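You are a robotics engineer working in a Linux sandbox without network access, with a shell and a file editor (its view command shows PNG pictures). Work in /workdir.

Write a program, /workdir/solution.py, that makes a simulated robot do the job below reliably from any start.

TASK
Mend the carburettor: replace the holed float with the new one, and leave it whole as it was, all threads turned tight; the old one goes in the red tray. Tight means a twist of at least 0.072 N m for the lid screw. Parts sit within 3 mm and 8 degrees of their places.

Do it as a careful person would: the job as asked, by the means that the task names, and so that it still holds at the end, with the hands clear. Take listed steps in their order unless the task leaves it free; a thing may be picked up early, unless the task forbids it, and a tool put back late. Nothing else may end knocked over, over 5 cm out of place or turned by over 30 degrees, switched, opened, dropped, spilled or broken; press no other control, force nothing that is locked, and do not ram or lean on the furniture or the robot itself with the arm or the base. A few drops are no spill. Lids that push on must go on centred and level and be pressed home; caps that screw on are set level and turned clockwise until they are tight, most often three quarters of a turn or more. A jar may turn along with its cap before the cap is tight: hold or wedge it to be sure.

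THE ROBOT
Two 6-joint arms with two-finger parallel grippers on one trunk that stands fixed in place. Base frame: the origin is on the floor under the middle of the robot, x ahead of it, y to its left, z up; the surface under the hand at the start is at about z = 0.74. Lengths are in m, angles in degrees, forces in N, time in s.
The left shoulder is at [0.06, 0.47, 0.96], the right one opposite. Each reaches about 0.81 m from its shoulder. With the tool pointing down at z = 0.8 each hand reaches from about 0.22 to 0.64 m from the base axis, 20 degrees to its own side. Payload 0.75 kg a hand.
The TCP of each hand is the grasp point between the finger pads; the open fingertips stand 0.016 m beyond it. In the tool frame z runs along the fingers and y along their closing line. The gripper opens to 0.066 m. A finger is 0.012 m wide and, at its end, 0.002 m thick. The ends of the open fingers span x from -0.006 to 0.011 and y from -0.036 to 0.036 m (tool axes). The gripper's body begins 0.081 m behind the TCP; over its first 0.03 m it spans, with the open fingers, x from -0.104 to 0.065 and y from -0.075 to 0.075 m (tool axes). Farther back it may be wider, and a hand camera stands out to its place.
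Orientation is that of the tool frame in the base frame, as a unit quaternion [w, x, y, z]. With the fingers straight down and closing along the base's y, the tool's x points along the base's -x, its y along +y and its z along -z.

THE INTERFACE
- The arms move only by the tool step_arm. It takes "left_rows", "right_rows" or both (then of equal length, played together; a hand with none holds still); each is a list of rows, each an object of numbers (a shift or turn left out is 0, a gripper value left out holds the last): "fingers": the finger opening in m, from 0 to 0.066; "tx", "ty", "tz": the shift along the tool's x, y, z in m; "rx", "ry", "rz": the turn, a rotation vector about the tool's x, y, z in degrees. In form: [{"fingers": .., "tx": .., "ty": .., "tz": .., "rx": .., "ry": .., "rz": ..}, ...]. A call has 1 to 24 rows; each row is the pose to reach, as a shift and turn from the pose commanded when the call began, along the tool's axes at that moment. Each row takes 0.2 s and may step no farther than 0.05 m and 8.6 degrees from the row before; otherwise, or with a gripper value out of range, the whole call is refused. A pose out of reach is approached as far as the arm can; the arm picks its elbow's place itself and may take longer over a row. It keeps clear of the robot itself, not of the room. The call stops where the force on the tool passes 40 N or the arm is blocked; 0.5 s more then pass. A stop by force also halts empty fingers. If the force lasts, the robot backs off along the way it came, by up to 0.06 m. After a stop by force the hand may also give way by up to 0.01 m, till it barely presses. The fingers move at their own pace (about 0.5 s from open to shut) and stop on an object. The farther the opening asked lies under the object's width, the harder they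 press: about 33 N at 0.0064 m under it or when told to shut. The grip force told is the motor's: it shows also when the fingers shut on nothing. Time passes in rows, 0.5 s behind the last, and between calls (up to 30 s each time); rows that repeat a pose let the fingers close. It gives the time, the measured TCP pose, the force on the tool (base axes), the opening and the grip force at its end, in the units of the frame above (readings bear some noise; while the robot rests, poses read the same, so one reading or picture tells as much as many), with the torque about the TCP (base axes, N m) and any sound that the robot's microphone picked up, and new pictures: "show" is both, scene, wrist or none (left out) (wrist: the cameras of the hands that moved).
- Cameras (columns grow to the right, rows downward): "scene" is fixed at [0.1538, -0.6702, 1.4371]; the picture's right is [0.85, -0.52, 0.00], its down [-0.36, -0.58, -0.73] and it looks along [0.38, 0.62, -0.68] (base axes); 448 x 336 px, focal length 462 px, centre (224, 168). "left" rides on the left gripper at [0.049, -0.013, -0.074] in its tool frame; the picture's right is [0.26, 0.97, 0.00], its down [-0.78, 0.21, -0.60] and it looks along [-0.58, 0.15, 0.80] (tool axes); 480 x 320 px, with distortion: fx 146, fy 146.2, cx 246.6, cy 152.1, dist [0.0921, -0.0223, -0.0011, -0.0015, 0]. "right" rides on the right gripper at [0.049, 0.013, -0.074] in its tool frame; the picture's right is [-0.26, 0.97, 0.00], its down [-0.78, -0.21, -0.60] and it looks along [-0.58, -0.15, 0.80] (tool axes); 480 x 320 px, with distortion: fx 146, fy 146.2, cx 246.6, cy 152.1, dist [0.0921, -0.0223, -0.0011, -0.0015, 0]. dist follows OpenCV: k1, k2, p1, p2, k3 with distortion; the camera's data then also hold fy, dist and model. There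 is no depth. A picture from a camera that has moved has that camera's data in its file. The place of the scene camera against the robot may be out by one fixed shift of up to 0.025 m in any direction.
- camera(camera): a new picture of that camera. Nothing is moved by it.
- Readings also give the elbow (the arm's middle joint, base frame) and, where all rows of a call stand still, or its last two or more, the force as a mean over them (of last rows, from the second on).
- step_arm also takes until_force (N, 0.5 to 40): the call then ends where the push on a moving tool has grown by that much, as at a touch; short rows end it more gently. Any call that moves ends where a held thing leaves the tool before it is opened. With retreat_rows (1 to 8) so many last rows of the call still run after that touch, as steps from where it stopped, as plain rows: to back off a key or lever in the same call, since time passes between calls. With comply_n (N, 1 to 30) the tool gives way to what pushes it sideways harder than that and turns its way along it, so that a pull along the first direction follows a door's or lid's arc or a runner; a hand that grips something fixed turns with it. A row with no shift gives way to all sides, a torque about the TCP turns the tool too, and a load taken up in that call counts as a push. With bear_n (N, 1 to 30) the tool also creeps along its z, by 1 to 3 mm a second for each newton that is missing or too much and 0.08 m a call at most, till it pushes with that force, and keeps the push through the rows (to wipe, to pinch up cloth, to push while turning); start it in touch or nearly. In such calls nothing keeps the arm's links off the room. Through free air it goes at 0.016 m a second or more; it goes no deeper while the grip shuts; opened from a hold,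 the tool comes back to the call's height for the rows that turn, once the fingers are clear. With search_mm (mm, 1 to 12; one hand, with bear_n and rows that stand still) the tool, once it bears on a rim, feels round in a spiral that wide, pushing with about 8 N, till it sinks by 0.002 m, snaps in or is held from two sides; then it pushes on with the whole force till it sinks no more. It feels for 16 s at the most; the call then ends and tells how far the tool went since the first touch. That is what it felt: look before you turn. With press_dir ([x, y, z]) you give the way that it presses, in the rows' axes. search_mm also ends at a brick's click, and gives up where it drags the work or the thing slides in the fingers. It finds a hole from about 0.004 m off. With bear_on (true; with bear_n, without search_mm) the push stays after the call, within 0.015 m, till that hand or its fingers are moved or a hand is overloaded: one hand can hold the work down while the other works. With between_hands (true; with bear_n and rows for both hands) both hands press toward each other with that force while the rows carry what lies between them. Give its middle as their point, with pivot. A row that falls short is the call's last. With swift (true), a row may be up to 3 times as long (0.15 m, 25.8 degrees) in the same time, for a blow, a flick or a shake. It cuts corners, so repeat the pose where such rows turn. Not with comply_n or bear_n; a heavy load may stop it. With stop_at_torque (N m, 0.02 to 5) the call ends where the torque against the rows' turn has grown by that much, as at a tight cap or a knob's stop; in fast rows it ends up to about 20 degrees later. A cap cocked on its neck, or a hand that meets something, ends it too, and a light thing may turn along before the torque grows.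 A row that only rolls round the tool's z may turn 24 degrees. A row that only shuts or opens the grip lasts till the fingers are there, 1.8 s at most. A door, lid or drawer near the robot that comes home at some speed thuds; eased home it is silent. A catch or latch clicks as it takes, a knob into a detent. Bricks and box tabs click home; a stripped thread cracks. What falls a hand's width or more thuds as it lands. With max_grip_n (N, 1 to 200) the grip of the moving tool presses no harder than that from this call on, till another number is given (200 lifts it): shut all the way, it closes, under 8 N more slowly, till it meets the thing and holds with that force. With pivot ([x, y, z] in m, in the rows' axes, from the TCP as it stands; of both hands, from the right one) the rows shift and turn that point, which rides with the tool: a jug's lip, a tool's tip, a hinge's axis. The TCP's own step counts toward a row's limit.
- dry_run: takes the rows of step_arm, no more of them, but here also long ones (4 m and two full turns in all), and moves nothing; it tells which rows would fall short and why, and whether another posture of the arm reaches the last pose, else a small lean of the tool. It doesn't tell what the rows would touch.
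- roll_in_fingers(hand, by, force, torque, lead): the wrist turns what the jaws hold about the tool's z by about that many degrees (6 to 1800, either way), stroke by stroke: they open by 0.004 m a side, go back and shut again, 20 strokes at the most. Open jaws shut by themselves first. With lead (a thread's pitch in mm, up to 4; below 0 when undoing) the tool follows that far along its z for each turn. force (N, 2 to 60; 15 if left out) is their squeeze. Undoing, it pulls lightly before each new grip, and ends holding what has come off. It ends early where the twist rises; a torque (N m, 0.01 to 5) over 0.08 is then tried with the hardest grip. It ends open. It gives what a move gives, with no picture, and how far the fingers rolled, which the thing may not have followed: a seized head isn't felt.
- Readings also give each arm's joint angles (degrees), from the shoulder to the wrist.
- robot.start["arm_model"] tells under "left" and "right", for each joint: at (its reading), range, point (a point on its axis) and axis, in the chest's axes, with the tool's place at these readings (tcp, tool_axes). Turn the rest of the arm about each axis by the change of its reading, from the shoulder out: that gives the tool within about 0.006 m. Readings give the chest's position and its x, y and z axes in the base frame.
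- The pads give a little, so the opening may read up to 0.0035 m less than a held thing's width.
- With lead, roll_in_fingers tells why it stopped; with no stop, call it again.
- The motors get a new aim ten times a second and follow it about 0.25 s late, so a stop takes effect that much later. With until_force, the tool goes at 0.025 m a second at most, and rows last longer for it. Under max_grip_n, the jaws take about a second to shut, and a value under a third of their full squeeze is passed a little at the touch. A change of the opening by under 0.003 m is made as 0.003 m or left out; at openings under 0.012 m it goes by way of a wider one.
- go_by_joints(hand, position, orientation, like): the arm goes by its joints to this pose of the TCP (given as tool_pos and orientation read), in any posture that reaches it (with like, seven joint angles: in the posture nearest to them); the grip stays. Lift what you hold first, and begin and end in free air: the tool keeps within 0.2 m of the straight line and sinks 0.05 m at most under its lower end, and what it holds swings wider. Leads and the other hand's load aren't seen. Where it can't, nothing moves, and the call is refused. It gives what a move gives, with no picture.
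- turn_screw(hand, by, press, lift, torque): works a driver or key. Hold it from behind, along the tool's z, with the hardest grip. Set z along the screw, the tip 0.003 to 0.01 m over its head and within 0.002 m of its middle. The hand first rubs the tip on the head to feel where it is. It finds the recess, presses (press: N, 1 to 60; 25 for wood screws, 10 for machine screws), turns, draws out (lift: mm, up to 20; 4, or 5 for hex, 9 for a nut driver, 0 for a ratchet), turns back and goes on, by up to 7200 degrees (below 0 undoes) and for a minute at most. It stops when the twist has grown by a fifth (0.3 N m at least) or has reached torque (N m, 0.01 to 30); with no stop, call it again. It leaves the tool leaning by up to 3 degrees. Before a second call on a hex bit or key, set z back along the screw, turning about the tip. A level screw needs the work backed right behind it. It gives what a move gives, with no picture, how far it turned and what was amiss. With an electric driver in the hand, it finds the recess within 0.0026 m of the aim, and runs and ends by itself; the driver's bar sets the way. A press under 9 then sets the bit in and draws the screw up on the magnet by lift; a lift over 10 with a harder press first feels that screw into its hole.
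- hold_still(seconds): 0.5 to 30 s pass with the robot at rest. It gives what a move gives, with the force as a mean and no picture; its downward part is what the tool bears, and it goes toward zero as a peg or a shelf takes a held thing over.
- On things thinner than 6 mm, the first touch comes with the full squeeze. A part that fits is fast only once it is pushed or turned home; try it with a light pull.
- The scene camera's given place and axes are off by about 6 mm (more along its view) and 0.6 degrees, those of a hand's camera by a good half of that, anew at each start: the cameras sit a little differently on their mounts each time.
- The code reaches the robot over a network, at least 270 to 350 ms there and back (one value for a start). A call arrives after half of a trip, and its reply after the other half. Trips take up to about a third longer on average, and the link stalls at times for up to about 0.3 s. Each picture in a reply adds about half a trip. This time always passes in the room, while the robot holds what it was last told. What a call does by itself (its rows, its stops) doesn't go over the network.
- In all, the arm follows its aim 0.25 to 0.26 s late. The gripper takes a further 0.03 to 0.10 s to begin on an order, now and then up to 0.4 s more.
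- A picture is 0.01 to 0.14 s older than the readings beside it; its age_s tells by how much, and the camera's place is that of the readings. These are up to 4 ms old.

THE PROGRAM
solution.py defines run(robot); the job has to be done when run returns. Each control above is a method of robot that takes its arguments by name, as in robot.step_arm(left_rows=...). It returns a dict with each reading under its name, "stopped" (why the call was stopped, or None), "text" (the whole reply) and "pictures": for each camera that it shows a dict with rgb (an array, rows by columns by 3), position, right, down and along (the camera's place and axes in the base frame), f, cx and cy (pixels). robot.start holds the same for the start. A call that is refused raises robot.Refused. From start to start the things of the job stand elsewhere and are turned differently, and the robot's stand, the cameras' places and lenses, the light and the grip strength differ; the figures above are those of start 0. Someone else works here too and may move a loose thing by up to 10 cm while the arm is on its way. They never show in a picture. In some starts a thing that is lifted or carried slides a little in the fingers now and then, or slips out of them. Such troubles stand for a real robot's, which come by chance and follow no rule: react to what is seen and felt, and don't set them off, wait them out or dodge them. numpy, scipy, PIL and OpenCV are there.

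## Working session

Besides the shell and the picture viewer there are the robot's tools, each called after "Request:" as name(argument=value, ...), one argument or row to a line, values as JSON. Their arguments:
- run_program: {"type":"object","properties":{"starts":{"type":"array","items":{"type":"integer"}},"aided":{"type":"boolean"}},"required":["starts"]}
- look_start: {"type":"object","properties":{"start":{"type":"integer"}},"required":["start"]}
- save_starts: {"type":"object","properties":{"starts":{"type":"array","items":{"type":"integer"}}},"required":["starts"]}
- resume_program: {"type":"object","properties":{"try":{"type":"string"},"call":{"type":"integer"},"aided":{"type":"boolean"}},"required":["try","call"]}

Start 0 reads:
time: 0.0
left_tool_pos: [0.3493, 0.0497, 0.9892]
left_orientation: [-0.007, 0.003, 1.0, 0.01]
left_ft_force: [-0.6, 0.7, -0.1]
left_wrist_torque: [0.02, 0.04, -0.04]
left_gripper_width: 0.0659
left_grasp_force: 0.0
left_joint angles: [55.5, 33.5, 0.0, 54.3, 0.0, 93.7, 55.1]
left_elbow: [0.1821, 0.293, 1.1769]
right_tool_pos: [0.358, -0.261, 1.0718]
right_orientation: [-0.009, -0.001, 1.0, -0.008]
right_ft_force: [-0.2, -1.0, 0.1]
right_wrist_torque: [0.01, 0.04, 0.02]
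right_gripper_width: 0.0659
right_grasp_force: 0.1
right_joint angles: [35.1, 1.8, 0.0, 85.7, -0.1, 93.9, 35.0]
right_elbow: [0.1161, -0.4299, 1.2578]
chest position: [0.0, -0.0001, 0.96]
chest axes: [[1.0, 0.0, 0.0], [0.0, 1.0, 0.0], [0.0, 0.0, 1.0]]
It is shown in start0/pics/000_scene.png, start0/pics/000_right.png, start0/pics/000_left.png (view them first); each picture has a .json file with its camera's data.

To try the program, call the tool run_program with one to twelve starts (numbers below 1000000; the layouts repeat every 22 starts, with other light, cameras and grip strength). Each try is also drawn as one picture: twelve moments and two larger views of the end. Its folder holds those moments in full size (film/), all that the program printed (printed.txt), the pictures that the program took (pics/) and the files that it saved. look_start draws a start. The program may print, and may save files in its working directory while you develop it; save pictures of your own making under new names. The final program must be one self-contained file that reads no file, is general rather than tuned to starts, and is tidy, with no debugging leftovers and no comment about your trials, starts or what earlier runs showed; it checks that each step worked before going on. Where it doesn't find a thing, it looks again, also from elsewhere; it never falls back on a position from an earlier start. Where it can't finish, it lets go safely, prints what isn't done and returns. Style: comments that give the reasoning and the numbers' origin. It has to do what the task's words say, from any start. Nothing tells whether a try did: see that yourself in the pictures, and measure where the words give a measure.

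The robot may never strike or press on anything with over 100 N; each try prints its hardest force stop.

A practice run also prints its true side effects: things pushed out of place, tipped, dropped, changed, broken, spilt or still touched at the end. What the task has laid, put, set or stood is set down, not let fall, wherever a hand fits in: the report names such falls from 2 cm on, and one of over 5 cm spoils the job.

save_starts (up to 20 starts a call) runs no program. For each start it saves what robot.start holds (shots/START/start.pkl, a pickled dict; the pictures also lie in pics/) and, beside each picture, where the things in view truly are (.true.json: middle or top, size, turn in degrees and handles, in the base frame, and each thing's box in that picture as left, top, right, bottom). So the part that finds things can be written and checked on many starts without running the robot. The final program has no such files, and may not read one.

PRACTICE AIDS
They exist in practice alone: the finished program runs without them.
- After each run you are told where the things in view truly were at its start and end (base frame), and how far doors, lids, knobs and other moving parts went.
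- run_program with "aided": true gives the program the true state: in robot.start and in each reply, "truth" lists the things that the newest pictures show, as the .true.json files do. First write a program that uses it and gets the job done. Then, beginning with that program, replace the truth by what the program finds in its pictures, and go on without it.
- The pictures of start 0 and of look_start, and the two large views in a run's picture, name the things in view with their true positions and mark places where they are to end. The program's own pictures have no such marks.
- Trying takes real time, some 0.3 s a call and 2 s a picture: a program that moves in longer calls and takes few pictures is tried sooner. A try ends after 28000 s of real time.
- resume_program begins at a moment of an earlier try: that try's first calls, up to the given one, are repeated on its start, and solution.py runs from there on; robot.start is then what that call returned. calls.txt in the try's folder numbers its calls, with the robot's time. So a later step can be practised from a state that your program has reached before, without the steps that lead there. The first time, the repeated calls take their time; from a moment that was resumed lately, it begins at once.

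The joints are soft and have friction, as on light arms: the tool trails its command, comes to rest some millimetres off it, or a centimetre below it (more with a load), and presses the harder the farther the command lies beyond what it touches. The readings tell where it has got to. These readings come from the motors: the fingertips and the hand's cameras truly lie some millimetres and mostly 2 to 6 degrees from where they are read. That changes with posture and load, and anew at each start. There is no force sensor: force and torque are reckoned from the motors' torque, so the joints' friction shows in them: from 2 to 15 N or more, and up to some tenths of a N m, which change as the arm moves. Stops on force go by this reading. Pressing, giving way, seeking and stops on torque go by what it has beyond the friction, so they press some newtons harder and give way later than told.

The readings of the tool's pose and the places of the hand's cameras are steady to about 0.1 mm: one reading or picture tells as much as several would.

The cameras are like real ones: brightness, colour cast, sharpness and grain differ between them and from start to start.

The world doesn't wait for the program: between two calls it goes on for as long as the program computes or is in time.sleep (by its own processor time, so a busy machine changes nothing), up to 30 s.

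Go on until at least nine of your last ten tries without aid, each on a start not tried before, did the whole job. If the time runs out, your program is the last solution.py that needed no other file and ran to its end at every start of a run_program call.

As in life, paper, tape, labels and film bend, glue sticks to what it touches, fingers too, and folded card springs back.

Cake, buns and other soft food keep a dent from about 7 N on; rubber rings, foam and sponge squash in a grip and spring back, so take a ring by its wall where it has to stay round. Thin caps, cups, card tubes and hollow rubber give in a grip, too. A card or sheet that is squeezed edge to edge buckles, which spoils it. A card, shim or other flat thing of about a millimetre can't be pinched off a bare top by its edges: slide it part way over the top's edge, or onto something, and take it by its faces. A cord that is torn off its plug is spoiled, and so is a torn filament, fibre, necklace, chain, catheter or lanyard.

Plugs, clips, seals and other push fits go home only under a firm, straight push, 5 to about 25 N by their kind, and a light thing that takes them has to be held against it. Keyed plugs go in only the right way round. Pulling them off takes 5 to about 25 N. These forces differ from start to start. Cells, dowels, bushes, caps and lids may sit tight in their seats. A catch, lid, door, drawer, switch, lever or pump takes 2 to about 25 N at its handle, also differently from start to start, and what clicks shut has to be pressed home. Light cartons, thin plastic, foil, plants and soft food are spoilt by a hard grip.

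```bash
cd /workdir; ls -laR . | head -50; cat start0/pics/*.json; nproc; free -g; python3 -V; pip list 2>/dev/null
```

```text
.:
total 16
drwxr-xr-x  4 agent agent 4096 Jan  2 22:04 .
drwxr-xr-x 22 root  root  4096 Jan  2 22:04 ..
drwxr-xr-x  2 agent agent 4096 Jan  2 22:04 pics
drwxr-xr-x  3 agent agent 4096 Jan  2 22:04 start0

./pics:
total 8
drwxr-xr-x 2 agent agent 4096 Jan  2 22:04 .
drwxr-xr-x 4 agent agent 4096 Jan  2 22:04 ..

./start0:
total 12
drwxr-xr-x 3 agent agent 4096 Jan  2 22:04 .
drwxr-xr-x 4 agent agent 4096 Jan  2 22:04 ..
drwxr-xr-x 2 agent agent 4096 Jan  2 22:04 pics

./start0/pics:
total 720
drwxr-xr-x 2 agent agent   4096 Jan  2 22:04 .
drwxr-xr-x 3 agent agent   4096 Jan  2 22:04 ..
-rw-r--r-- 1 agent agent    277 Jan  1  1970 000_left.json
-rw-r--r-- 1 agent agent 219237 Jan  1  1970 000_left.png
-rw-r--r-- 1 agent agent    280 Jan  1  1970 000_right.json
-rw-r--r-- 1 agent agent 230853 Jan  1  1970 000_right.png
-rw-r--r-- 1 agent agent    199 Jan  1  1970 000_scene.json
-rw-r--r-- 1 agent agent 258820 Jan  1  1970 000_scene.png
{"position": [0.3021, 0.0359, 1.0637], "right": [-0.2498, 0.968, 0.0232], "down": [0.7857, 0.1887, 0.5891], "along": [0.5659, 0.1653, -0.8077], "f": 146.0, "cx": 246.6, "cy": 152.1, "fy": 146.2, "dist": [0.0921, -0.0223, -0.0011, -0.0015, 0], "model": "radial", "age_s": 0.021}{"position": [0.3106, -0.2475, 1.1462], "right": [0.2541, 0.967, -0.0201], "down": [0.7868, -0.1946, 0.5857], "along": [0.5625, -0.1647, -0.8102], "f": 146.0, "cx": 246.6, "cy": 152.1, "fy": 146.2, "dist": [0.0921, -0.0223, -0.0011, -0.0015, 0], "model": "radial", "age_s": 0.044}{"position": [0.1538, -0.6702, 1.4371], "right": [0.8521, -0.5233, 0.0], "down": [-0.3563, -0.5801, -0.7325], "along": [0.3833, 0.6242, -0.6808], "f": 461.6, "cx": 224.0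, "cy": 168.0, "age_s": 0.043}2
               total        used        free      shared  buff/cache   available
Mem:               3           0           3           0           0           3
Swap:              0           0           0
Python 3.13.15
```

View /workdir/start0/pics/000_scene.png

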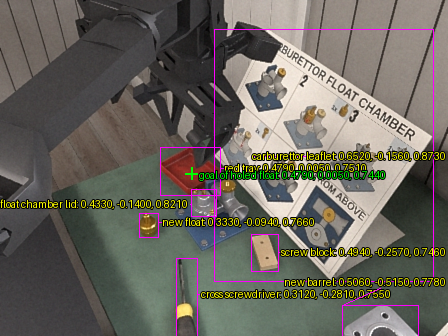

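View /workdir/start0/pics/000_right.png

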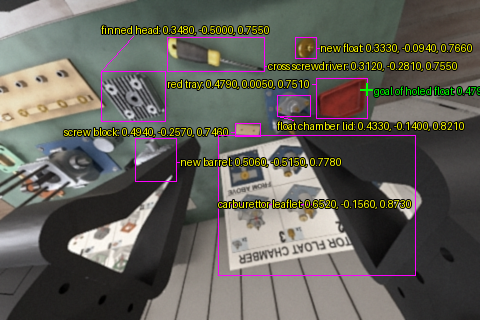

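View /workdir/start0/pics/000_left.png

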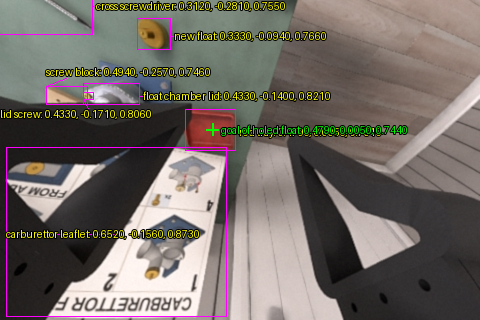

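Request:
save_starts(
  starts=[0,1,2,3,4,5,6,7,8,9,10,11,12,13,14,15,16,17,18,19],
)

```text
shots/0: start.pkl, pics/000_scene.true.json, pics/000_right.true.json, pics/000_left.true.json
shots/1: start.pkl, pics/000_scene.true.json, pics/000_right.true.json, pics/000_left.true.json
shots/2: start.pkl, pics/000_scene.true.json, pics/000_right.true.json, pics/000_left.true.json
shots/3: start.pkl, pics/000_scene.true.json, pics/000_right.true.json, pics/000_left.true.json
shots/4: start.pkl, pics/000_scene.true.json, pics/000_right.true.json, pics/000_left.true.json
shots/5: start.pkl, pics/000_scene.true.json, pics/000_right.true.json, pics/000_left.true.json
shots/6: start.pkl, pics/000_scene.true.json, pics/000_right.true.json, pics/000_left.true.json
shots/7: start.pkl, pics/000_scene.true.json, pics/000_right.true.json, pics/000_left.true.json
shots/8: start.pkl, pics/000_scene.true.json, pics/000_right.true.json, pics/000_left.true.json
shots/9: start.pkl, pics/000_scene.true.json, pics/000_right.true.json, pics/000_left.true.json
shots/10: start.pkl, pics/000_scene.true.json, pics/000_right.true.json, pics/000_left.true.json
shots/11: start.pkl, pics/000_scene.true.json, pics/000_right.true.json, pics/000_left.true.json
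shots/12: start.pkl, pics/000_scene.true.json, pics/000_right.true.json, pics/000_left.true.json
shots/13: start.pkl, pics/000_scene.true.json, pics/000_right.true.json, pics/000_left.true.json
shots/14: start.pkl, pics/000_scene.true.json, pics/000_right.true.json, pics/000_left.true.json
shots/15: start.pkl, pics/000_scene.true.json, pics/000_right.true.json, pics/000_left.true.json
shots/16: start.pkl, pics/000_scene.true.json, pics/000_right.true.json, pics/000_left.true.json
shots/17: start.pkl, pics/000_scene.true.json, pics/000_right.true.json, pics/000_left.true.json
shots/18: start.pkl, pics/000_scene.true.json, pics/000_right.true.json, pics/000_left.true.json
shots/19: start.pkl, pics/000_scene.true.json, pics/000_right.true.json, pics/000_left.true.json
```

Request:
look_start(
  start=1,
)

```text
time: 0.0
left_tool_pos: [0.2778, 0.0825, 1.0485]
left_orientation: [-0.006, 0.001, 1.0, 0.01]
left_ft_force: [-0.2, -0.5, 1.2]
left_wrist_torque: [0.05, -0.02, 0.0]
left_gripper_width: 0.066
left_grasp_force: 0.1
left_joint angles: [60.7, 18.1, 0.0, 67.7, 0.1, 95.5, 60.4]
left_elbow: [0.133, 0.3391, 1.2269]
right_tool_pos: [0.3643, -0.203, 1.0401]
right_orientation: [-0.009, -0.003, 1.0, -0.007]
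right_ft_force: [0.3, -0.2, 0.0]
right_wrist_torque: [0.0, 0.0, 0.01]
right_gripper_width: 0.066
right_grasp_force: 0.0
right_joint angles: [41.2, 9.8, 0.0, 81.3, 0.1, 90.3, 40.9]
right_elbow: [0.143, -0.3979, 1.246]
chest position: [-0.0, 0.0, 0.96]
chest axes: [[1.0, 0.0004, 0.0], [-0.0004, 1.0, 0.0], [0.0, 0.0, 1.0]]
pictures: runs/002_start1/pics/000_scene.png, runs/002_start1/pics/000_right.png, runs/002_start1/pics/000_left.png
```

```bash
cd /workdir; ls -R shots/0; for f in shots/0/pics/*.true.json; do echo $f; cat $f; echo; done; python3 -c "
import pickle
d=pickle.load(open('shots/0/start.pkl','rb'))
for k,v in d.items():
    if k=='pictures':
        for c,p in v.items(): print(c,{a:(b if a!='rgb' else b.shape) for a,b in p.items()})
    else: print(k,repr(v))
"; python3 -c "
import numpy, scipy, cv2, PIL; print(numpy.__version__, scipy.__version__, cv2.__version__, PIL.__version__)
import pkgutil; print([m.name for m in pkgutil.iter_modules() if 'site-packages' in str(m.module_finder)])"; which gcc g++ cc
```

```text
shots/0:
pics
start.pkl

shots/0/pics:
000_left.json
000_left.png
000_left.true.json
000_right.json
000_right.png
000_right.true.json
000_scene.json
000_scene.png
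000_scene.true.json
shots/0/pics/000_left.true.json
{"time_s": 0.0, "things": [{"name": "new float", "centre": [0.333, -0.094, 0.766], "size": [0.034, 0.034, 0.053], "yaw": -22.0, "tilt": 0, "foot_top_z": [0.74, 0.793], "box": [137, 18, 170, 49]}, {"name": "float chamber lid", "centre": [0.433, -0.14, 0.821], "size": [0.076, 0.047, 0.042], "yaw": -90.0, "tilt": 0, "foot_top_z": [0.8, 0.842], "box": [83, 83, 139, 104]}, {"name": "lid screw", "centre": [0.433, -0.171, 0.806], "size": [0.009, 0.009, 0.015], "yaw": -90.0, "tilt": 0, "foot_top_z": [0.799, 0.814], "box": [83, 92, 93, 99]}, {"name": "red tray", "top": [0.479, 0.005, 0.744], "size": [0.1, 0.08], "yaw": -81.0}, {"name": "red tray", "centre": [0.479, 0.005, 0.751], "size": [0.11, 0.09, 0.022], "yaw": 99.0, "tilt": 0, "foot_top_z": [0.74, 0.762], "box": [185, 109, 235, 150]}, {"name": "cross screwdriver", "centre": [0.312, -0.281, 0.755], "size": [0.204, 0.034, 0.031], "yaw": 67.0, "tilt": 0, "foot_top_z": [0.74, 0.771], "handles": [[0.29, -0.333, 0.755]], "box": [-20, -41, 92, 34]}, {"name": "screw block", "centre": [0.494, -0.257, 0.746], "size": [0.07, 0.032, 0.012], "yaw": -110.0, "tilt": 0, "foot_top_z": [0.74, 0.752], "box": [46, 86, 87, 104]}, {"name": "carburettor leaflet", "centre": [0.652, -0.156, 0.873], "size": [0.42, 0.193, 0.265], "yaw": -89.0, "tilt": 0, "foot_top_z": [0.74, 1.005], "box": [6, 147, 226, 316]}, {"name": "finned head", "centre": [0.348, -0.5, 0.755], "size": [0.092, 0.092, 0.03], "yaw": -90.0, "tilt": 0, "foot_top_z": [0.74, 0.77]}, {"name": "new barrel", "centre": [0.506, -0.515, 0.778], "size": [0.092, 0.116, 0.076], "yaw": -90.0, "tilt": 0, "foot_top_z": [0.74, 0.816]}]}
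shots/0/pics/000_right.true.json
{"time_s": 0.0, "things": [{"name": "new float", "centre": [0.333, -0.094, 0.766], "size": [0.034, 0.034, 0.053], "yaw": -22.0, "tilt": 0, "foot_top_z": [0.74, 0.793], "box": [295, 37, 316, 58]}, {"name": "float chamber lid", "centre": [0.433, -0.14, 0.821], "size": [0.076, 0.047, 0.042], "yaw": -90.0, "tilt": 0, "foot_top_z": [0.8, 0.842], "box": [277, 95, 310, 116]}, {"name": "lid screw", "centre": [0.433, -0.171, 0.806], "size": [0.009, 0.009, 0.015], "yaw": -90.0, "tilt": 0, "foot_top_z": [0.799, 0.814]}, {"name": "red tray", "top": [0.479, 0.005, 0.744], "size": [0.1, 0.08], "yaw": -81.0}, {"name": "red tray", "centre": [0.479, 0.005, 0.751], "size": [0.11, 0.09, 0.022], "yaw": 99.0, "tilt": 0, "foot_top_z": [0.74, 0.762], "box": [316, 78, 367, 118]}, {"name": "cross screwdriver", "centre": [0.312, -0.281, 0.755], "size": [0.204, 0.034, 0.031], "yaw": 67.0, "tilt": 0, "foot_top_z": [0.74, 0.771], "handles": [[0.29, -0.333, 0.755]], "box": [167, 37, 264, 71]}, {"name": "screw block", "centre": [0.494, -0.257, 0.746], "size": [0.07, 0.032, 0.012], "yaw": -110.0, "tilt": 0, "foot_top_z": [0.74, 0.752], "box": [235, 123, 260, 136]}, {"name": "carburettor leaflet", "centre": [0.652, -0.156, 0.873], "size": [0.42, 0.193, 0.265], "yaw": -89.0, "tilt": 0, "foot_top_z": [0.74, 1.005], "box": [218, 135, 415, 275]}, {"name": "finned head", "centre": [0.348, -0.5, 0.755], "size": [0.092, 0.092, 0.03], "yaw": -90.0, "tilt": 0, "foot_top_z": [0.74, 0.77], "box": [101, 71, 165, 121]}, {"name": "new barrel", "centre": [0.506, -0.515, 0.778], "size": [0.092, 0.116, 0.076], "yaw": -90.0, "tilt": 0, "foot_top_z": [0.74, 0.816], "box": [135, 138, 176, 181]}]}
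shots/0/pics/000_scene.true.json
{"time_s": 0.0, "things": [{"name": "new float", "centre": [0.333, -0.094, 0.766], "size": [0.034, 0.034, 0.053], "yaw": -22.0, "tilt": 0, "foot_top_z": [0.74, 0.793], "box": [139, 213, 158, 237]}, {"name": "float chamber lid", "centre": [0.433, -0.14, 0.821], "size": [0.076, 0.047, 0.042], "yaw": -90.0, "tilt": 0, "foot_top_z": [0.8, 0.842], "box": [191, 189, 216, 216]}, {"name": "lid screw", "centre": [0.433, -0.171, 0.806], "size": [0.009, 0.009, 0.015], "yaw": -90.0, "tilt": 0, "foot_top_z": [0.799, 0.814]}, {"name": "red tray", "top": [0.479, 0.005, 0.744], "size": [0.1, 0.08], "yaw": -81.0}, {"name": "red tray", "centre": [0.479, 0.005, 0.751], "size": [0.11, 0.09, 0.022], "yaw": 99.0, "tilt": 0, "foot_top_z": [0.74, 0.762], "box": [160, 147, 220, 195]}, {"name": "cross screwdriver", "centre": [0.312, -0.281, 0.755], "size": [0.204, 0.034, 0.031], "yaw": 67.0, "tilt": 0, "foot_top_z": [0.74, 0.771], "handles": [[0.29, -0.333, 0.755]], "box": [176, 258, 197, 336]}, {"name": "screw block", "centre": [0.494, -0.257, 0.746], "size": [0.07, 0.032, 0.012], "yaw": -110.0, "tilt": 0, "foot_top_z": [0.74, 0.752], "box": [251, 234, 278, 271]}, {"name": "carburettor leaflet", "centre": [0.652, -0.156, 0.873], "size": [0.42, 0.193, 0.265], "yaw": -89.0, "tilt": 0, "foot_top_z": [0.74, 1.005], "box": [214, 29, 433, 281]}, {"name": "finned head", "centre": [0.348, -0.5, 0.755], "size": [0.092, 0.092, 0.03], "yaw": -90.0, "tilt": 0, "foot_top_z": [0.74, 0.77]}, {"name": "new barrel", "centre": [0.506, -0.515, 0.778], "size": [0.092, 0.116, 0.076], "yaw": -90.0, "tilt": 0, "foot_top_z": [0.74, 0.816], "box": [342, 305, 418, 336]}]}
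stopped None
text 'time: 0.0\nleft_tool_pos: [0.3493, 0.0497, 0.9892]\nleft_orientation: [-0.007, 0.003, 1.0, 0.01]\nleft_ft_force: [-0.6, 0.7, -0.1]\nleft_wrist_torque: [0.02, 0.04, -0.04]\nleft_gripper_width: 0.0659\nleft_grasp_force: 0.0\nleft_joint angles: [55.5, 33.5, 0.0, 54.3, 0.0, 93.7, 55.1]\nleft_elbow: [0.1821, 0.293, 1.1769]\nright_tool_pos: [0.358, -0.261, 1.0718]\nright_orientation: [-0.009, -0.001, 1.0, -0.008]\nright_ft_force: [-0.2, -1.0, 0.1]\nright_wrist_torque: [0.01, 0.04, 0.02]\nright_gripper_width: 0.0659\nright_grasp_force: 0.1\nright_joint angles: [35.1, 1.8, 0.0, 85.7, -0.1, 93.9, 35.0]\nright_elbow: [0.1161, -0.4299, 1.2578]\nchest position: [0.0, -0.0001, 0.96]\nchest axes: [[1.0, 0.0, 0.0], [0.0, 1.0, 0.0], [0.0, 0.0, 1.0]]'
time 0.0
left_tool_pos [0.3493, 0.0497, 0.9892]
left_orientation [-0.007, 0.003, 1.0, 0.01]
left_ft_force [-0.6, 0.7, -0.1]
left_wrist_torque [0.02, 0.04, -0.04]
left_gripper_width 0.0659
left_grasp_force 0.0
left_joint angles [55.5, 33.5, 0.0, 54.3, 0.0, 93.7, 55.1]
left_elbow [0.1821, 0.293, 1.1769]
right_tool_pos [0.358, -0.261, 1.0718]
right_orientation [-0.009, -0.001, 1.0, -0.008]
right_ft_force [-0.2, -1.0, 0.1]
right_wrist_torque [0.01, 0.04, 0.02]
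right_gripper_width 0.0659
right_grasp_force 0.1
right_joint angles [35.1, 1.8, 0.0, 85.7, -0.1, 93.9, 35.0]
right_elbow [0.1161, -0.4299, 1.2578]
chest position [0.0, -0.0001, 0.96]
chest axes [[1.0, 0.0, 0.0], [0.0, 1.0, 0.0], [0.0, 0.0, 1.0]]
scene {'position': array([ 0.1538, -0.6702,  1.4371]), 'right': array([ 0.8521, -0.5233,  0.    ]), 'down': array([-0.3563, -0.5801, -0.7325]), 'along': array([ 0.3833,  0.6242, -0.6808]), 'f': 461.6, 'cx': 224.0, 'cy': 168.0, 'age_s': 0.043, 'rgb': (336, 448, 3)}
right {'position': array([ 0.3106, -0.2475,  1.1462]), 'right': array([ 0.2541,  0.967 , -0.0201]), 'down': array([ 0.7868, -0.1946,  0.5857]), 'along': array([ 0.5625, -0.1647, -0.8102]), 'f': 146.0, 'cx': 246.6, 'cy': 152.1, 'fy': 146.2, 'dist': array([ 0.0921, -0.0223, -0.0011, -0.0015,  0.    ]), 'model': 'radial', 'age_s': 0.044, 'rgb': (320, 480, 3)}
left {'position': array([0.3021, 0.0359, 1.0637]), 'right': array([-0.2498,  0.968 ,  0.0232]), 'down': array([0.7857, 0.1887, 0.5891]), 'along': array([ 0.5659,  0.1653, -0.8077]), 'f': 146.0, 'cx': 246.6, 'cy': 152.1, 'fy': 146.2, 'dist': array([ 0.0921, -0.0223, -0.0011, -0.0015,  0.    ]), 'model': 'radial', 'age_s': 0.021, 'rgb': (320, 480, 3)}
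arm_model {'left': {'at': [55.48, 33.51, 0.01, 54.25, 0.02, 93.67, 55.08], 'range': [[-175.0, 175.0], [-104.0, 70.0], [0.0, 0.0], [2.0, 178.0], [-175.0, 175.0], [-105.0, 126.0], [-175.0, 175.0]], 'point': [[0.06, 0.47, -0.048], [0.06, 0.47, 0.0], [0.06, 0.47, 0.0], [0.182, 0.2926, 0.2173], [0.2953, 0.128, 0.2251], [0.3519, 0.0456, 0.229], [0.3504, 0.0478, 0.1242]], 'axis': [[0.0, 0.0, -1.0], [0.8239, 0.5667, 0.0], [0.0, 0.0, 0.0], [0.8239, 0.5667, 0.0], [-0.5663, 0.8233, -0.039], [0.8239, 0.5667, -0.0003], [0.0145, -0.0205, 0.9997]], 'slides': [False, False, False, False, False, False, False], 'tcp': [0.3491, 0.0497, 0.0293], 'tool_axes': [[-0.9999, 0.006, 0.0138], [0.0063, 0.9998, 0.0204], [-0.0137, 0.0205, -0.9997]]}, 'right': {'at': [35.13, 1.78, 0.01, 85.7, -0.12, 93.87, 34.97], 'range': [[-175.0, 175.0], [-104.0, 70.0], [0.0, 0.0], [2.0, 178.0], [-175.0, 175.0], [-105.0, 126.0], [-175.0, 175.0]], 'point': [[0.06, -0.47, -0.0481], [0.06, -0.47, 0.0], [0.06, -0.47, 0.0], [0.1163, -0.4304, 0.298], [0.2797, -0.3154, 0.3068], [0.3614, -0.2579, 0.3112], [0.3595, -0.2595, 0.2065]], 'axis': [[0.0, 0.0, 1.0], [-0.5754, 0.8179, 0.0], [0.0, 0.0, 0.0], [-0.5754, 0.8179, 0.0], [0.8171, 0.5749, 0.044], [-0.5753, 0.8179, -0.0022], [-0.018, -0.0153, -0.9997]], 'slides': [False, False, False, False, False, False, False], 'tcp': [0.3579, -0.261, 0.1115], 'tool_axes': [[-0.9999, -0.0017, 0.0172], [-0.0019, 0.9999, -0.0153], [-0.0172, -0.0153, -0.9997]]}}
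2.3.5 1.16.1 4.12.0 12.3.0
['OpenGL', 'PIL', 'absl', 'etils', 'fsspec', 'glfw', 'importlib_resources', 'mujoco', 'numpy', 'scipy', 'typing_extensions', 'zipp']which: no gcc in (/usr/local/sbin:/usr/local/bin:/usr/sbin:/usr/bin:/sbin:/bin)
which: no g++ in (/usr/local/sbin:/usr/local/bin:/usr/sbin:/usr/bin:/sbin:/bin)
which: no cc in (/usr/local/sbin:/usr/local/bin:/usr/sbin:/usr/bin:/sbin:/bin)
```

View /workdir/runs/002_start1/pics/000_scene.png

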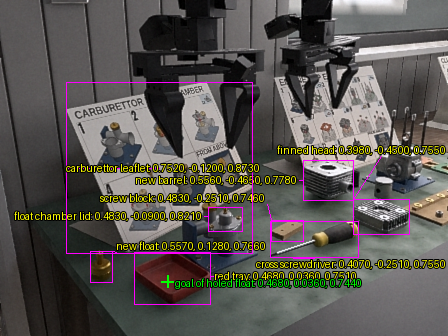

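```bash
cd /workdir; mkdir -p tools view; cat > tools/tab.py <<'E'
import json,glob,pickle,sys,numpy as np
for s in sorted(int(x.split('/')[1]) for x in glob.glob('shots/*')):
    T={}
    for f in glob.glob(f'shots/{s}/pics/*.true.json'):
        for t in json.load(open(f))['things']:
            if 'centre' in t: T[t['name']]=t
    d=pickle.load(open(f'shots/{s}/start.pkl','rb'))
    print(s,'cam',d['scene']['position'],d['scene']['f'],'L',d['left_tool_pos'],'R',d['right_tool_pos'],d['chest position'])
    for n,t in sorted(T.items()): print('    ',n,t['centre'],t['size'],t['yaw'])
E
python3 tools/tab.py; python3 -c "
import cv2,numpy as np
for k in range(0,20,6):
    ims=[cv2.imread(f'shots/{s}/pics/000_scene.png') if s<20 else np.zeros((336,448,3),np.uint8) for s in range(k,k+6)]
    cv2.imwrite(f'view/m{k}.png',np.vstack([np.hstack(ims[:3]),np.hstack(ims[3:])]))
"
```

```text
Traceback (most recent call last):
  File "/workdir/tools/tab.py", line 8, in <module>
    print(s,'cam',d['scene']['position'],d['scene']['f'],'L',d['left_tool_pos'],'R',d['right_tool_pos'],d['chest position'])
                  ~^^^^^^^^^
KeyError: 'scene'
```

```bash
cd /workdir; sed -i "s/d\['scene'\]/d['pictures']['scene']/g" tools/tab.py; python3 tools/tab.py
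```

```text
0 cam [ 0.1538 -0.6702  1.4371] 461.6 L [0.3493, 0.0497, 0.9892] R [0.358, -0.261, 1.0718] [0.0, -0.0001, 0.96]
     carburettor leaflet [0.652, -0.156, 0.873] [0.42, 0.193, 0.265] -89.0
     cross screwdriver [0.312, -0.281, 0.755] [0.204, 0.034, 0.031] 67.0
     finned head [0.348, -0.5, 0.755] [0.092, 0.092, 0.03] -90.0
     float chamber lid [0.433, -0.14, 0.821] [0.076, 0.047, 0.042] -90.0
     lid screw [0.433, -0.171, 0.806] [0.009, 0.009, 0.015] -90.0
     new barrel [0.506, -0.515, 0.778] [0.092, 0.116, 0.076] -90.0
     new float [0.333, -0.094, 0.766] [0.034, 0.034, 0.053] -22.0
     red tray [0.479, 0.005, 0.751] [0.11, 0.09, 0.022] 99.0
     screw block [0.494, -0.257, 0.746] [0.07, 0.032, 0.012] -110.0
1 cam [-0.1417  0.3606  1.1831] 461.6 L [0.2778, 0.0825, 1.0485] R [0.3643, -0.203, 1.0401] [-0.0, 0.0, 0.96]
     carburettor leaflet [0.752, -0.12, 0.873] [0.42, 0.193, 0.265] -74.0
     cross screwdriver [0.407, -0.251, 0.755] [0.204, 0.034, 0.031] 80.0
     finned head [0.398, -0.45, 0.755] [0.092, 0.092, 0.03] -90.0
     float chamber lid [0.483, -0.09, 0.821] [0.076, 0.047, 0.042] -90.0
     new barrel [0.556, -0.465, 0.778] [0.092, 0.116, 0.076] -90.0
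     new float [0.557, 0.128, 0.766] [0.034, 0.034, 0.053] -132.0
     red tray [0.468, 0.036, 0.751] [0.11, 0.09, 0.022] -173.0
     screw block [0.483, -0.251, 0.746] [0.07, 0.032, 0.012] -81.0
2 cam [ 0.0966 -0.5516  1.8539] 461.6 L [0.3412, 0.2426, 1.0715] R [0.2842, -0.0464, 1.0405] [-0.0, -0.0001, 0.96]
     cross screwdriver [0.376, -0.065, 0.755] [0.204, 0.034, 0.031] 58.0
     finned head [0.398, -0.3, 0.755] [0.092, 0.092, 0.03] -90.0
     float chamber lid [0.483, 0.06, 0.821] [0.076, 0.047, 0.042] -90.0
     new float [0.559, 0.199, 0.766] [0.034, 0.034, 0.053] 70.0
     red tray [0.344, 0.134, 0.751] [0.11, 0.09, 0.022] -73.0
3 cam [-0.0998  0.4426  1.3555] 461.6 L [0.3679, 0.1979, 1.0143] R [0.3223, -0.1435, 0.9916] [-0.0001, 0.0002, 0.9599]
     brass washer [0.328, -0.51, 0.757] [0.018, 0.017, 0.002] -90.0
     carburettor leaflet [0.684, -0.105, 0.873] [0.42, 0.193, 0.265] -89.0
     cross screwdriver [0.326, -0.198, 0.755] [0.204, 0.034, 0.031] 76.0
     finned head [0.348, -0.4, 0.755] [0.092, 0.092, 0.03] -90.0
     float chamber lid [0.433, -0.04, 0.821] [0.076, 0.047, 0.042] -90.0
     head nut [0.276, -0.51, 0.754] [0.015, 0.013, 0.012] -90.0
     lid screw [0.433, -0.071, 0.806] [0.009, 0.009, 0.015] -90.0
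     new barrel [0.506, -0.415, 0.778] [0.092, 0.116, 0.076] -90.0
     new float [0.51, 0.106, 0.766] [0.034, 0.034, 0.053] 136.0
     red tray [0.378, 0.084, 0.751] [0.11, 0.09, 0.022] 54.0
     screw block [0.455, -0.192, 0.746] [0.07, 0.032, 0.012] -90.0
4 cam [-0.2267 -1.2164  1.8999] 461.6 L [0.3515, 0.0165, 0.9886] R [0.4413, -0.3588, 1.0327] [0.0, -0.0, 0.9601]
     black plug cap [0.568, -0.675, 0.761] [0.02, 0.019, 0.042] -90.0
     brass washer [0.378, -0.707, 0.757] [0.018, 0.017, 0.002] -90.0
     carburettor leaflet [0.72, -0.249, 0.873] [0.42, 0.193, 0.265] -94.0
     cross screwdriver [0.358, -0.304, 0.755] [0.204, 0.034, 0.031] 51.0
     finned head [0.398, -0.55, 0.755] [0.092, 0.092, 0.03] -90.0
     float chamber lid [0.483, -0.19, 0.821] [0.076, 0.047, 0.042] -90.0
     head nut [0.326, -0.66, 0.754] [0.015, 0.013, 0.012] -90.0
     lid screw [0.483, -0.221, 0.806] [0.009, 0.009, 0.015] -90.0
     new barrel [0.556, -0.565, 0.778] [0.092, 0.116, 0.076] -90.0
     new float [0.483, -0.065, 0.766] [0.034, 0.034, 0.053] -107.0
     new piston [0.483, -0.675, 0.762] [0.04, 0.04, 0.044] -90.0
     red tray [0.344, -0.039, 0.751] [0.11, 0.09, 0.022] -110.0
     screw block [0.547, -0.358, 0.746] [0.07, 0.032, 0.012] -103.0
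5 cam [ 0.0885 -0.61    1.4213] 461.6 L [0.3468, 0.0647, 0.9891] R [0.3306, -0.2557, 1.0957] [0.0001, 0.0, 0.9601]
     cross screwdriver [0.428, -0.334, 0.755] [0.204, 0.034, 0.031] 59.0
     float chamber lid [0.533, -0.19, 0.821] [0.076, 0.047, 0.042] -90.0
     new float [0.546, -0.057, 0.766] [0.034, 0.034, 0.053] -163.0
     red tray [0.409, -0.036, 0.751] [0.11, 0.09, 0.022] -96.0
     screw block [0.572, -0.327, 0.746] [0.07, 0.032, 0.012] -108.0
6 cam [ 0.3164 -0.7083  1.4673] 461.6 L [0.3428, 0.0814, 0.9902] R [0.3745, -0.3016, 1.0492] [0.0001, -0.0, 0.9601]
     carburettor leaflet [0.716, -0.191, 0.873] [0.42, 0.193, 0.265] -81.0
     cross screwdriver [0.337, -0.268, 0.755] [0.204, 0.034, 0.031] 58.0
     finned head [0.398, -0.55, 0.755] [0.092, 0.092, 0.03] -90.0
     float chamber lid [0.483, -0.19, 0.821] [0.076, 0.047, 0.042] -90.0
     new barrel [0.556, -0.565, 0.778] [0.092, 0.116, 0.076] -90.0
     new float [0.519, 0.017, 0.766] [0.034, 0.034, 0.053] -140.0
     red tray [0.4, -0.051, 0.751] [0.11, 0.09, 0.022] 60.0
     screw block [0.488, -0.352, 0.746] [0.07, 0.032, 0.012] -100.0
7 cam [ 0.2623 -0.6717  1.3769] 440.5 L [0.3288, 0.131, 0.9906] R [0.26, -0.1273, 1.0761] [0.0001, 0.0, 0.9601]
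     cross screwdriver [0.374, -0.161, 0.755] [0.204, 0.034, 0.031] 82.0
     float chamber lid [0.483, -0.09, 0.821] [0.076, 0.047, 0.042] -90.0
     new float [0.617, 0.058, 0.766] [0.034, 0.034, 0.053] 25.0
     red tray [0.366, 0.056, 0.751] [0.11, 0.09, 0.022] -92.0
     screw block [0.526, -0.196, 0.746] [0.07, 0.032, 0.012] -84.0
8 cam [ 0.1506 -0.6235  1.4336] 461.6 L [0.3242, 0.1404, 0.9913] R [0.316, -0.1589, 1.0699] [-0.0001, -0.0001, 0.9599]
     cross screwdriver [0.339, -0.184, 0.755] [0.204, 0.034, 0.031] 60.0
     finned head [0.398, -0.45, 0.755] [0.092, 0.092, 0.03] -90.0
     float chamber lid [0.483, -0.09, 0.821] [0.076, 0.047, 0.042] -90.0
     new float [0.493, 0.046, 0.766] [0.034, 0.034, 0.053] 97.0
     red tray [0.359, 0.021, 0.751] [0.11, 0.09, 0.022] 62.0
     screw block [0.492, -0.29, 0.746] [0.07, 0.032, 0.012] -101.0
9 cam [ 0.3691 -0.7798  1.4056] 453.7 L [0.2805, 0.0717, 1.0615] R [0.3537, -0.2216, 1.016] [-0.0, 0.0, 0.9599]
     cross screwdriver [0.422, -0.289, 0.755] [0.204, 0.034, 0.031] 73.0
     finned head [0.448, -0.55, 0.755] [0.092, 0.092, 0.03] -90.0
     float chamber lid [0.533, -0.19, 0.821] [0.076, 0.047, 0.042] -90.0
     new float [0.572, -0.024, 0.766] [0.034, 0.034, 0.053] 83.0
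     red tray [0.475, -0.029, 0.751] [0.11, 0.09, 0.022] 77.0
     screw block [0.607, -0.324, 0.746] [0.07, 0.032, 0.012] -87.0
10 cam [ 0.1808 -0.7053  1.3756] 461.6 L [0.278, 0.0797, 1.067] R [0.3489, -0.2297, 1.0546] [-0.0002, 0.0001, 0.96]
     brass washer [0.378, -0.56, 0.757] [0.018, 0.017, 0.002] -90.0
     cross screwdriver [0.423, -0.265, 0.755] [0.204, 0.034, 0.031] 71.0
     finned head [0.398, -0.45, 0.755] [0.092, 0.092, 0.03] -90.0
     float chamber lid [0.483, -0.09, 0.821] [0.076, 0.047, 0.042] -90.0
     head nut [0.326, -0.56, 0.754] [0.015, 0.013, 0.012] -90.0
     new barrel [0.556, -0.465, 0.778] [0.092, 0.116, 0.076] -90.0
     new float [0.54, 0.077, 0.766] [0.034, 0.034, 0.053] 150.0
     red tray [0.371, 0.002, 0.751] [0.11, 0.09, 0.022] -103.0
     screw block [0.572, -0.255, 0.746] [0.07, 0.032, 0.012] -97.0
11 cam [ 0.2692 -0.6259  1.5004] 461.6 L [0.3315, 0.1206, 0.9912] R [0.3077, -0.1753, 1.0895] [-0.0, -0.0001, 0.9601]
     cross screwdriver [0.32, -0.228, 0.755] [0.204, 0.034, 0.031] 58.0
     finned head [0.348, -0.45, 0.755] [0.092, 0.092, 0.03] -90.0
     float chamber lid [0.433, -0.09, 0.821] [0.076, 0.047, 0.042] -90.0
     lid screw [0.433, -0.121, 0.806] [0.009, 0.009, 0.015] -90.0
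     new float [0.317, -0.061, 0.766] [0.034, 0.034, 0.053] -46.0
     red tray [0.417, 0.066, 0.751] [0.11, 0.09, 0.022] -125.0
     screw block [0.453, -0.25, 0.746] [0.07, 0.032, 0.012] -63.0
12 cam [ 0.1538 -0.6897  1.301 ] 461.6 L [0.2681, 0.1094, 1.0727] R [0.3121, -0.1661, 1.0577] [-0.0001, -0.0, 0.96]
     carburettor leaflet [0.694, -0.087, 0.873] [0.42, 0.193, 0.265] -87.0
     cross screwdriver [0.321, -0.212, 0.755] [0.204, 0.034, 0.031] 67.0
     finned head [0.348, -0.45, 0.755] [0.092, 0.092, 0.03] -90.0
     float chamber lid [0.433, -0.09, 0.821] [0.076, 0.047, 0.042] -90.0
     new barrel [0.506, -0.465, 0.778] [0.092, 0.116, 0.076] -90.0
     new float [0.529, 0.043, 0.766] [0.034, 0.034, 0.053] 55.0
     red tray [0.383, 0.063, 0.751] [0.11, 0.09, 0.022] -12.0
     screw block [0.521, -0.232, 0.746] [0.07, 0.032, 0.012] -67.0
13 cam [-0.0517  0.4358  1.8366] 461.6 L [0.3392, 0.0965, 1.0266] R [0.3726, -0.2836, 1.0222] [0.0, -0.0002, 0.9603]
     brass washer [0.378, -0.61, 0.757] [0.018, 0.017, 0.002] -90.0
     carburettor leaflet [0.706, -0.132, 0.873] [0.42, 0.193, 0.265] -85.0
     cross screwdriver [0.357, -0.294, 0.755] [0.204, 0.034, 0.031] 60.0
     finned head [0.398, -0.5, 0.755] [0.092, 0.092, 0.03] -90.0
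     float chamber lid [0.483, -0.14, 0.821] [0.076, 0.047, 0.042] -90.0
     head nut [0.326, -0.61, 0.754] [0.015, 0.013, 0.012] -90.0
     new barrel [0.556, -0.515, 0.778] [0.092, 0.116, 0.076] -90.0
     new float [0.371, -0.114, 0.766] [0.034, 0.034, 0.053] 22.0
     new piston [0.483, -0.625, 0.762] [0.04, 0.04, 0.044] -90.0
     red tray [0.476, 0.03, 0.751] [0.11, 0.09, 0.022] -89.0
     screw block [0.504, -0.308, 0.746] [0.07, 0.032, 0.012] -92.0
14 cam [-0.0151  0.0671  2.0041] 461.6 L [0.3292, 0.1297, 1.0152] R [0.3018, -0.1837, 1.1008] [0.0, -0.0, 0.96]
     carburettor leaflet [0.644, -0.131, 0.873] [0.42, 0.193, 0.265] -94.0
     cross screwdriver [0.343, -0.249, 0.755] [0.204, 0.034, 0.031] 83.0
     finned head [0.348, -0.45, 0.755] [0.092, 0.092, 0.03] -90.0
     float chamber lid [0.433, -0.09, 0.821] [0.076, 0.047, 0.042] -90.0
     lid screw [0.433, -0.121, 0.806] [0.009, 0.009, 0.015] -90.0
     new float [0.429, 0.113, 0.766] [0.034, 0.034, 0.053] -40.0
     red tray [0.296, 0.039, 0.751] [0.11, 0.09, 0.022] -91.0
     screw block [0.445, -0.28, 0.746] [0.07, 0.032, 0.012] -72.0
15 cam [ 0.1934 -0.5707  1.5424] 461.6 L [0.3483, 0.0486, 0.9895] R [0.3369, -0.2479, 1.0726] [-0.0002, -0.0001, 0.9602]
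     carburettor leaflet [0.693, -0.199, 0.873] [0.42, 0.193, 0.265] -86.0
     cross screwdriver [0.422, -0.35, 0.755] [0.204, 0.034, 0.031] 54.0
     finned head [0.398, -0.55, 0.755] [0.092, 0.092, 0.03] -90.0
     float chamber lid [0.483, -0.19, 0.821] [0.076, 0.047, 0.042] -90.0
     new float [0.531, 0.012, 0.766] [0.034, 0.034, 0.053] 96.0
     red tray [0.415, -0.041, 0.751] [0.11, 0.09, 0.022] 31.0
     screw block [0.536, -0.324, 0.746] [0.07, 0.032, 0.012] -96.0
16 cam [ 0.1478 -0.6644  1.3822] 461.6 L [0.3432, 0.0831, 1.0266] R [0.3614, -0.2089, 1.0341] [0.0002, 0.0001, 0.9599]
     carburettor leaflet [0.734, -0.154, 0.873] [0.42, 0.193, 0.265] -95.0
     cross screwdriver [0.365, -0.177, 0.755] [0.204, 0.034, 0.031] 61.0
     finned head [0.398, -0.5, 0.755] [0.092, 0.092, 0.03] -90.0
     float chamber lid [0.483, -0.14, 0.821] [0.076, 0.047, 0.042] -90.0
     new barrel [0.556, -0.515, 0.778] [0.092, 0.116, 0.076] -90.0
     new float [0.548, 0.018, 0.766] [0.034, 0.034, 0.053] -157.0
     red tray [0.389, -0.006, 0.751] [0.11, 0.09, 0.022] 179.0
     screw block [0.505, -0.255, 0.746] [0.07, 0.032, 0.012] -81.0
17 cam [ 0.2481 -0.8117  1.3575] 452.7 L [0.2878, 0.0316, 1.049] R [0.3054, -0.1786, 1.1093] [-0.0, -0.0002, 0.96]
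     cross screwdriver [0.35, -0.277, 0.755] [0.204, 0.034, 0.031] 64.0
     float chamber lid [0.483, -0.14, 0.821] [0.076, 0.047, 0.042] -90.0
     new float [0.53, 0.008, 0.766] [0.034, 0.034, 0.053] 40.0
     red tray [0.366, -0.055, 0.751] [0.11, 0.09, 0.022] 71.0
     screw block [0.487, -0.254, 0.746] [0.07, 0.032, 0.012] -111.0
18 cam [ 0.1738 -0.646   1.4473] 461.6 L [0.3311, 0.1222, 0.9906] R [0.3035, -0.1815, 1.0738] [0.0, -0.0, 0.9598]
     cross screwdriver [0.343, -0.245, 0.755] [0.204, 0.034, 0.031] 41.0
     finned head [0.348, -0.45, 0.755] [0.092, 0.092, 0.03] -90.0
     float chamber lid [0.433, -0.09, 0.821] [0.076, 0.047, 0.042] -90.0
     lid screw [0.433, -0.121, 0.806] [0.009, 0.009, 0.015] -90.0
     new float [0.464, 0.064, 0.766] [0.034, 0.034, 0.053] 105.0
     red tray [0.338, 0.015, 0.751] [0.11, 0.09, 0.022] -28.0
     screw block [0.562, -0.177, 0.746] [0.07, 0.032, 0.012] -90.0
19 cam [-0.1348  0.3416  1.4864] 461.6 L [0.4057, 0.2662, 1.0151] R [0.2713, -0.1001, 1.0651] [-0.0001, -0.0001, 0.96]
     cross screwdriver [0.343, -0.144, 0.755] [0.204, 0.034, 0.031] 34.0
     finned head [0.348, -0.35, 0.755] [0.092, 0.092, 0.03] -90.0
     float chamber lid [0.433, 0.01, 0.821] [0.076, 0.047, 0.042] -90.0
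     lid screw [0.433, -0.021, 0.806] [0.009, 0.009, 0.015] -90.0
     new float [0.476, 0.184, 0.766] [0.034, 0.034, 0.053] -13.0
     red tray [0.36, 0.15, 0.751] [0.11, 0.09, 0.022] -112.0
     screw block [0.492, -0.153, 0.746] [0.07, 0.032, 0.012] -118.0
```

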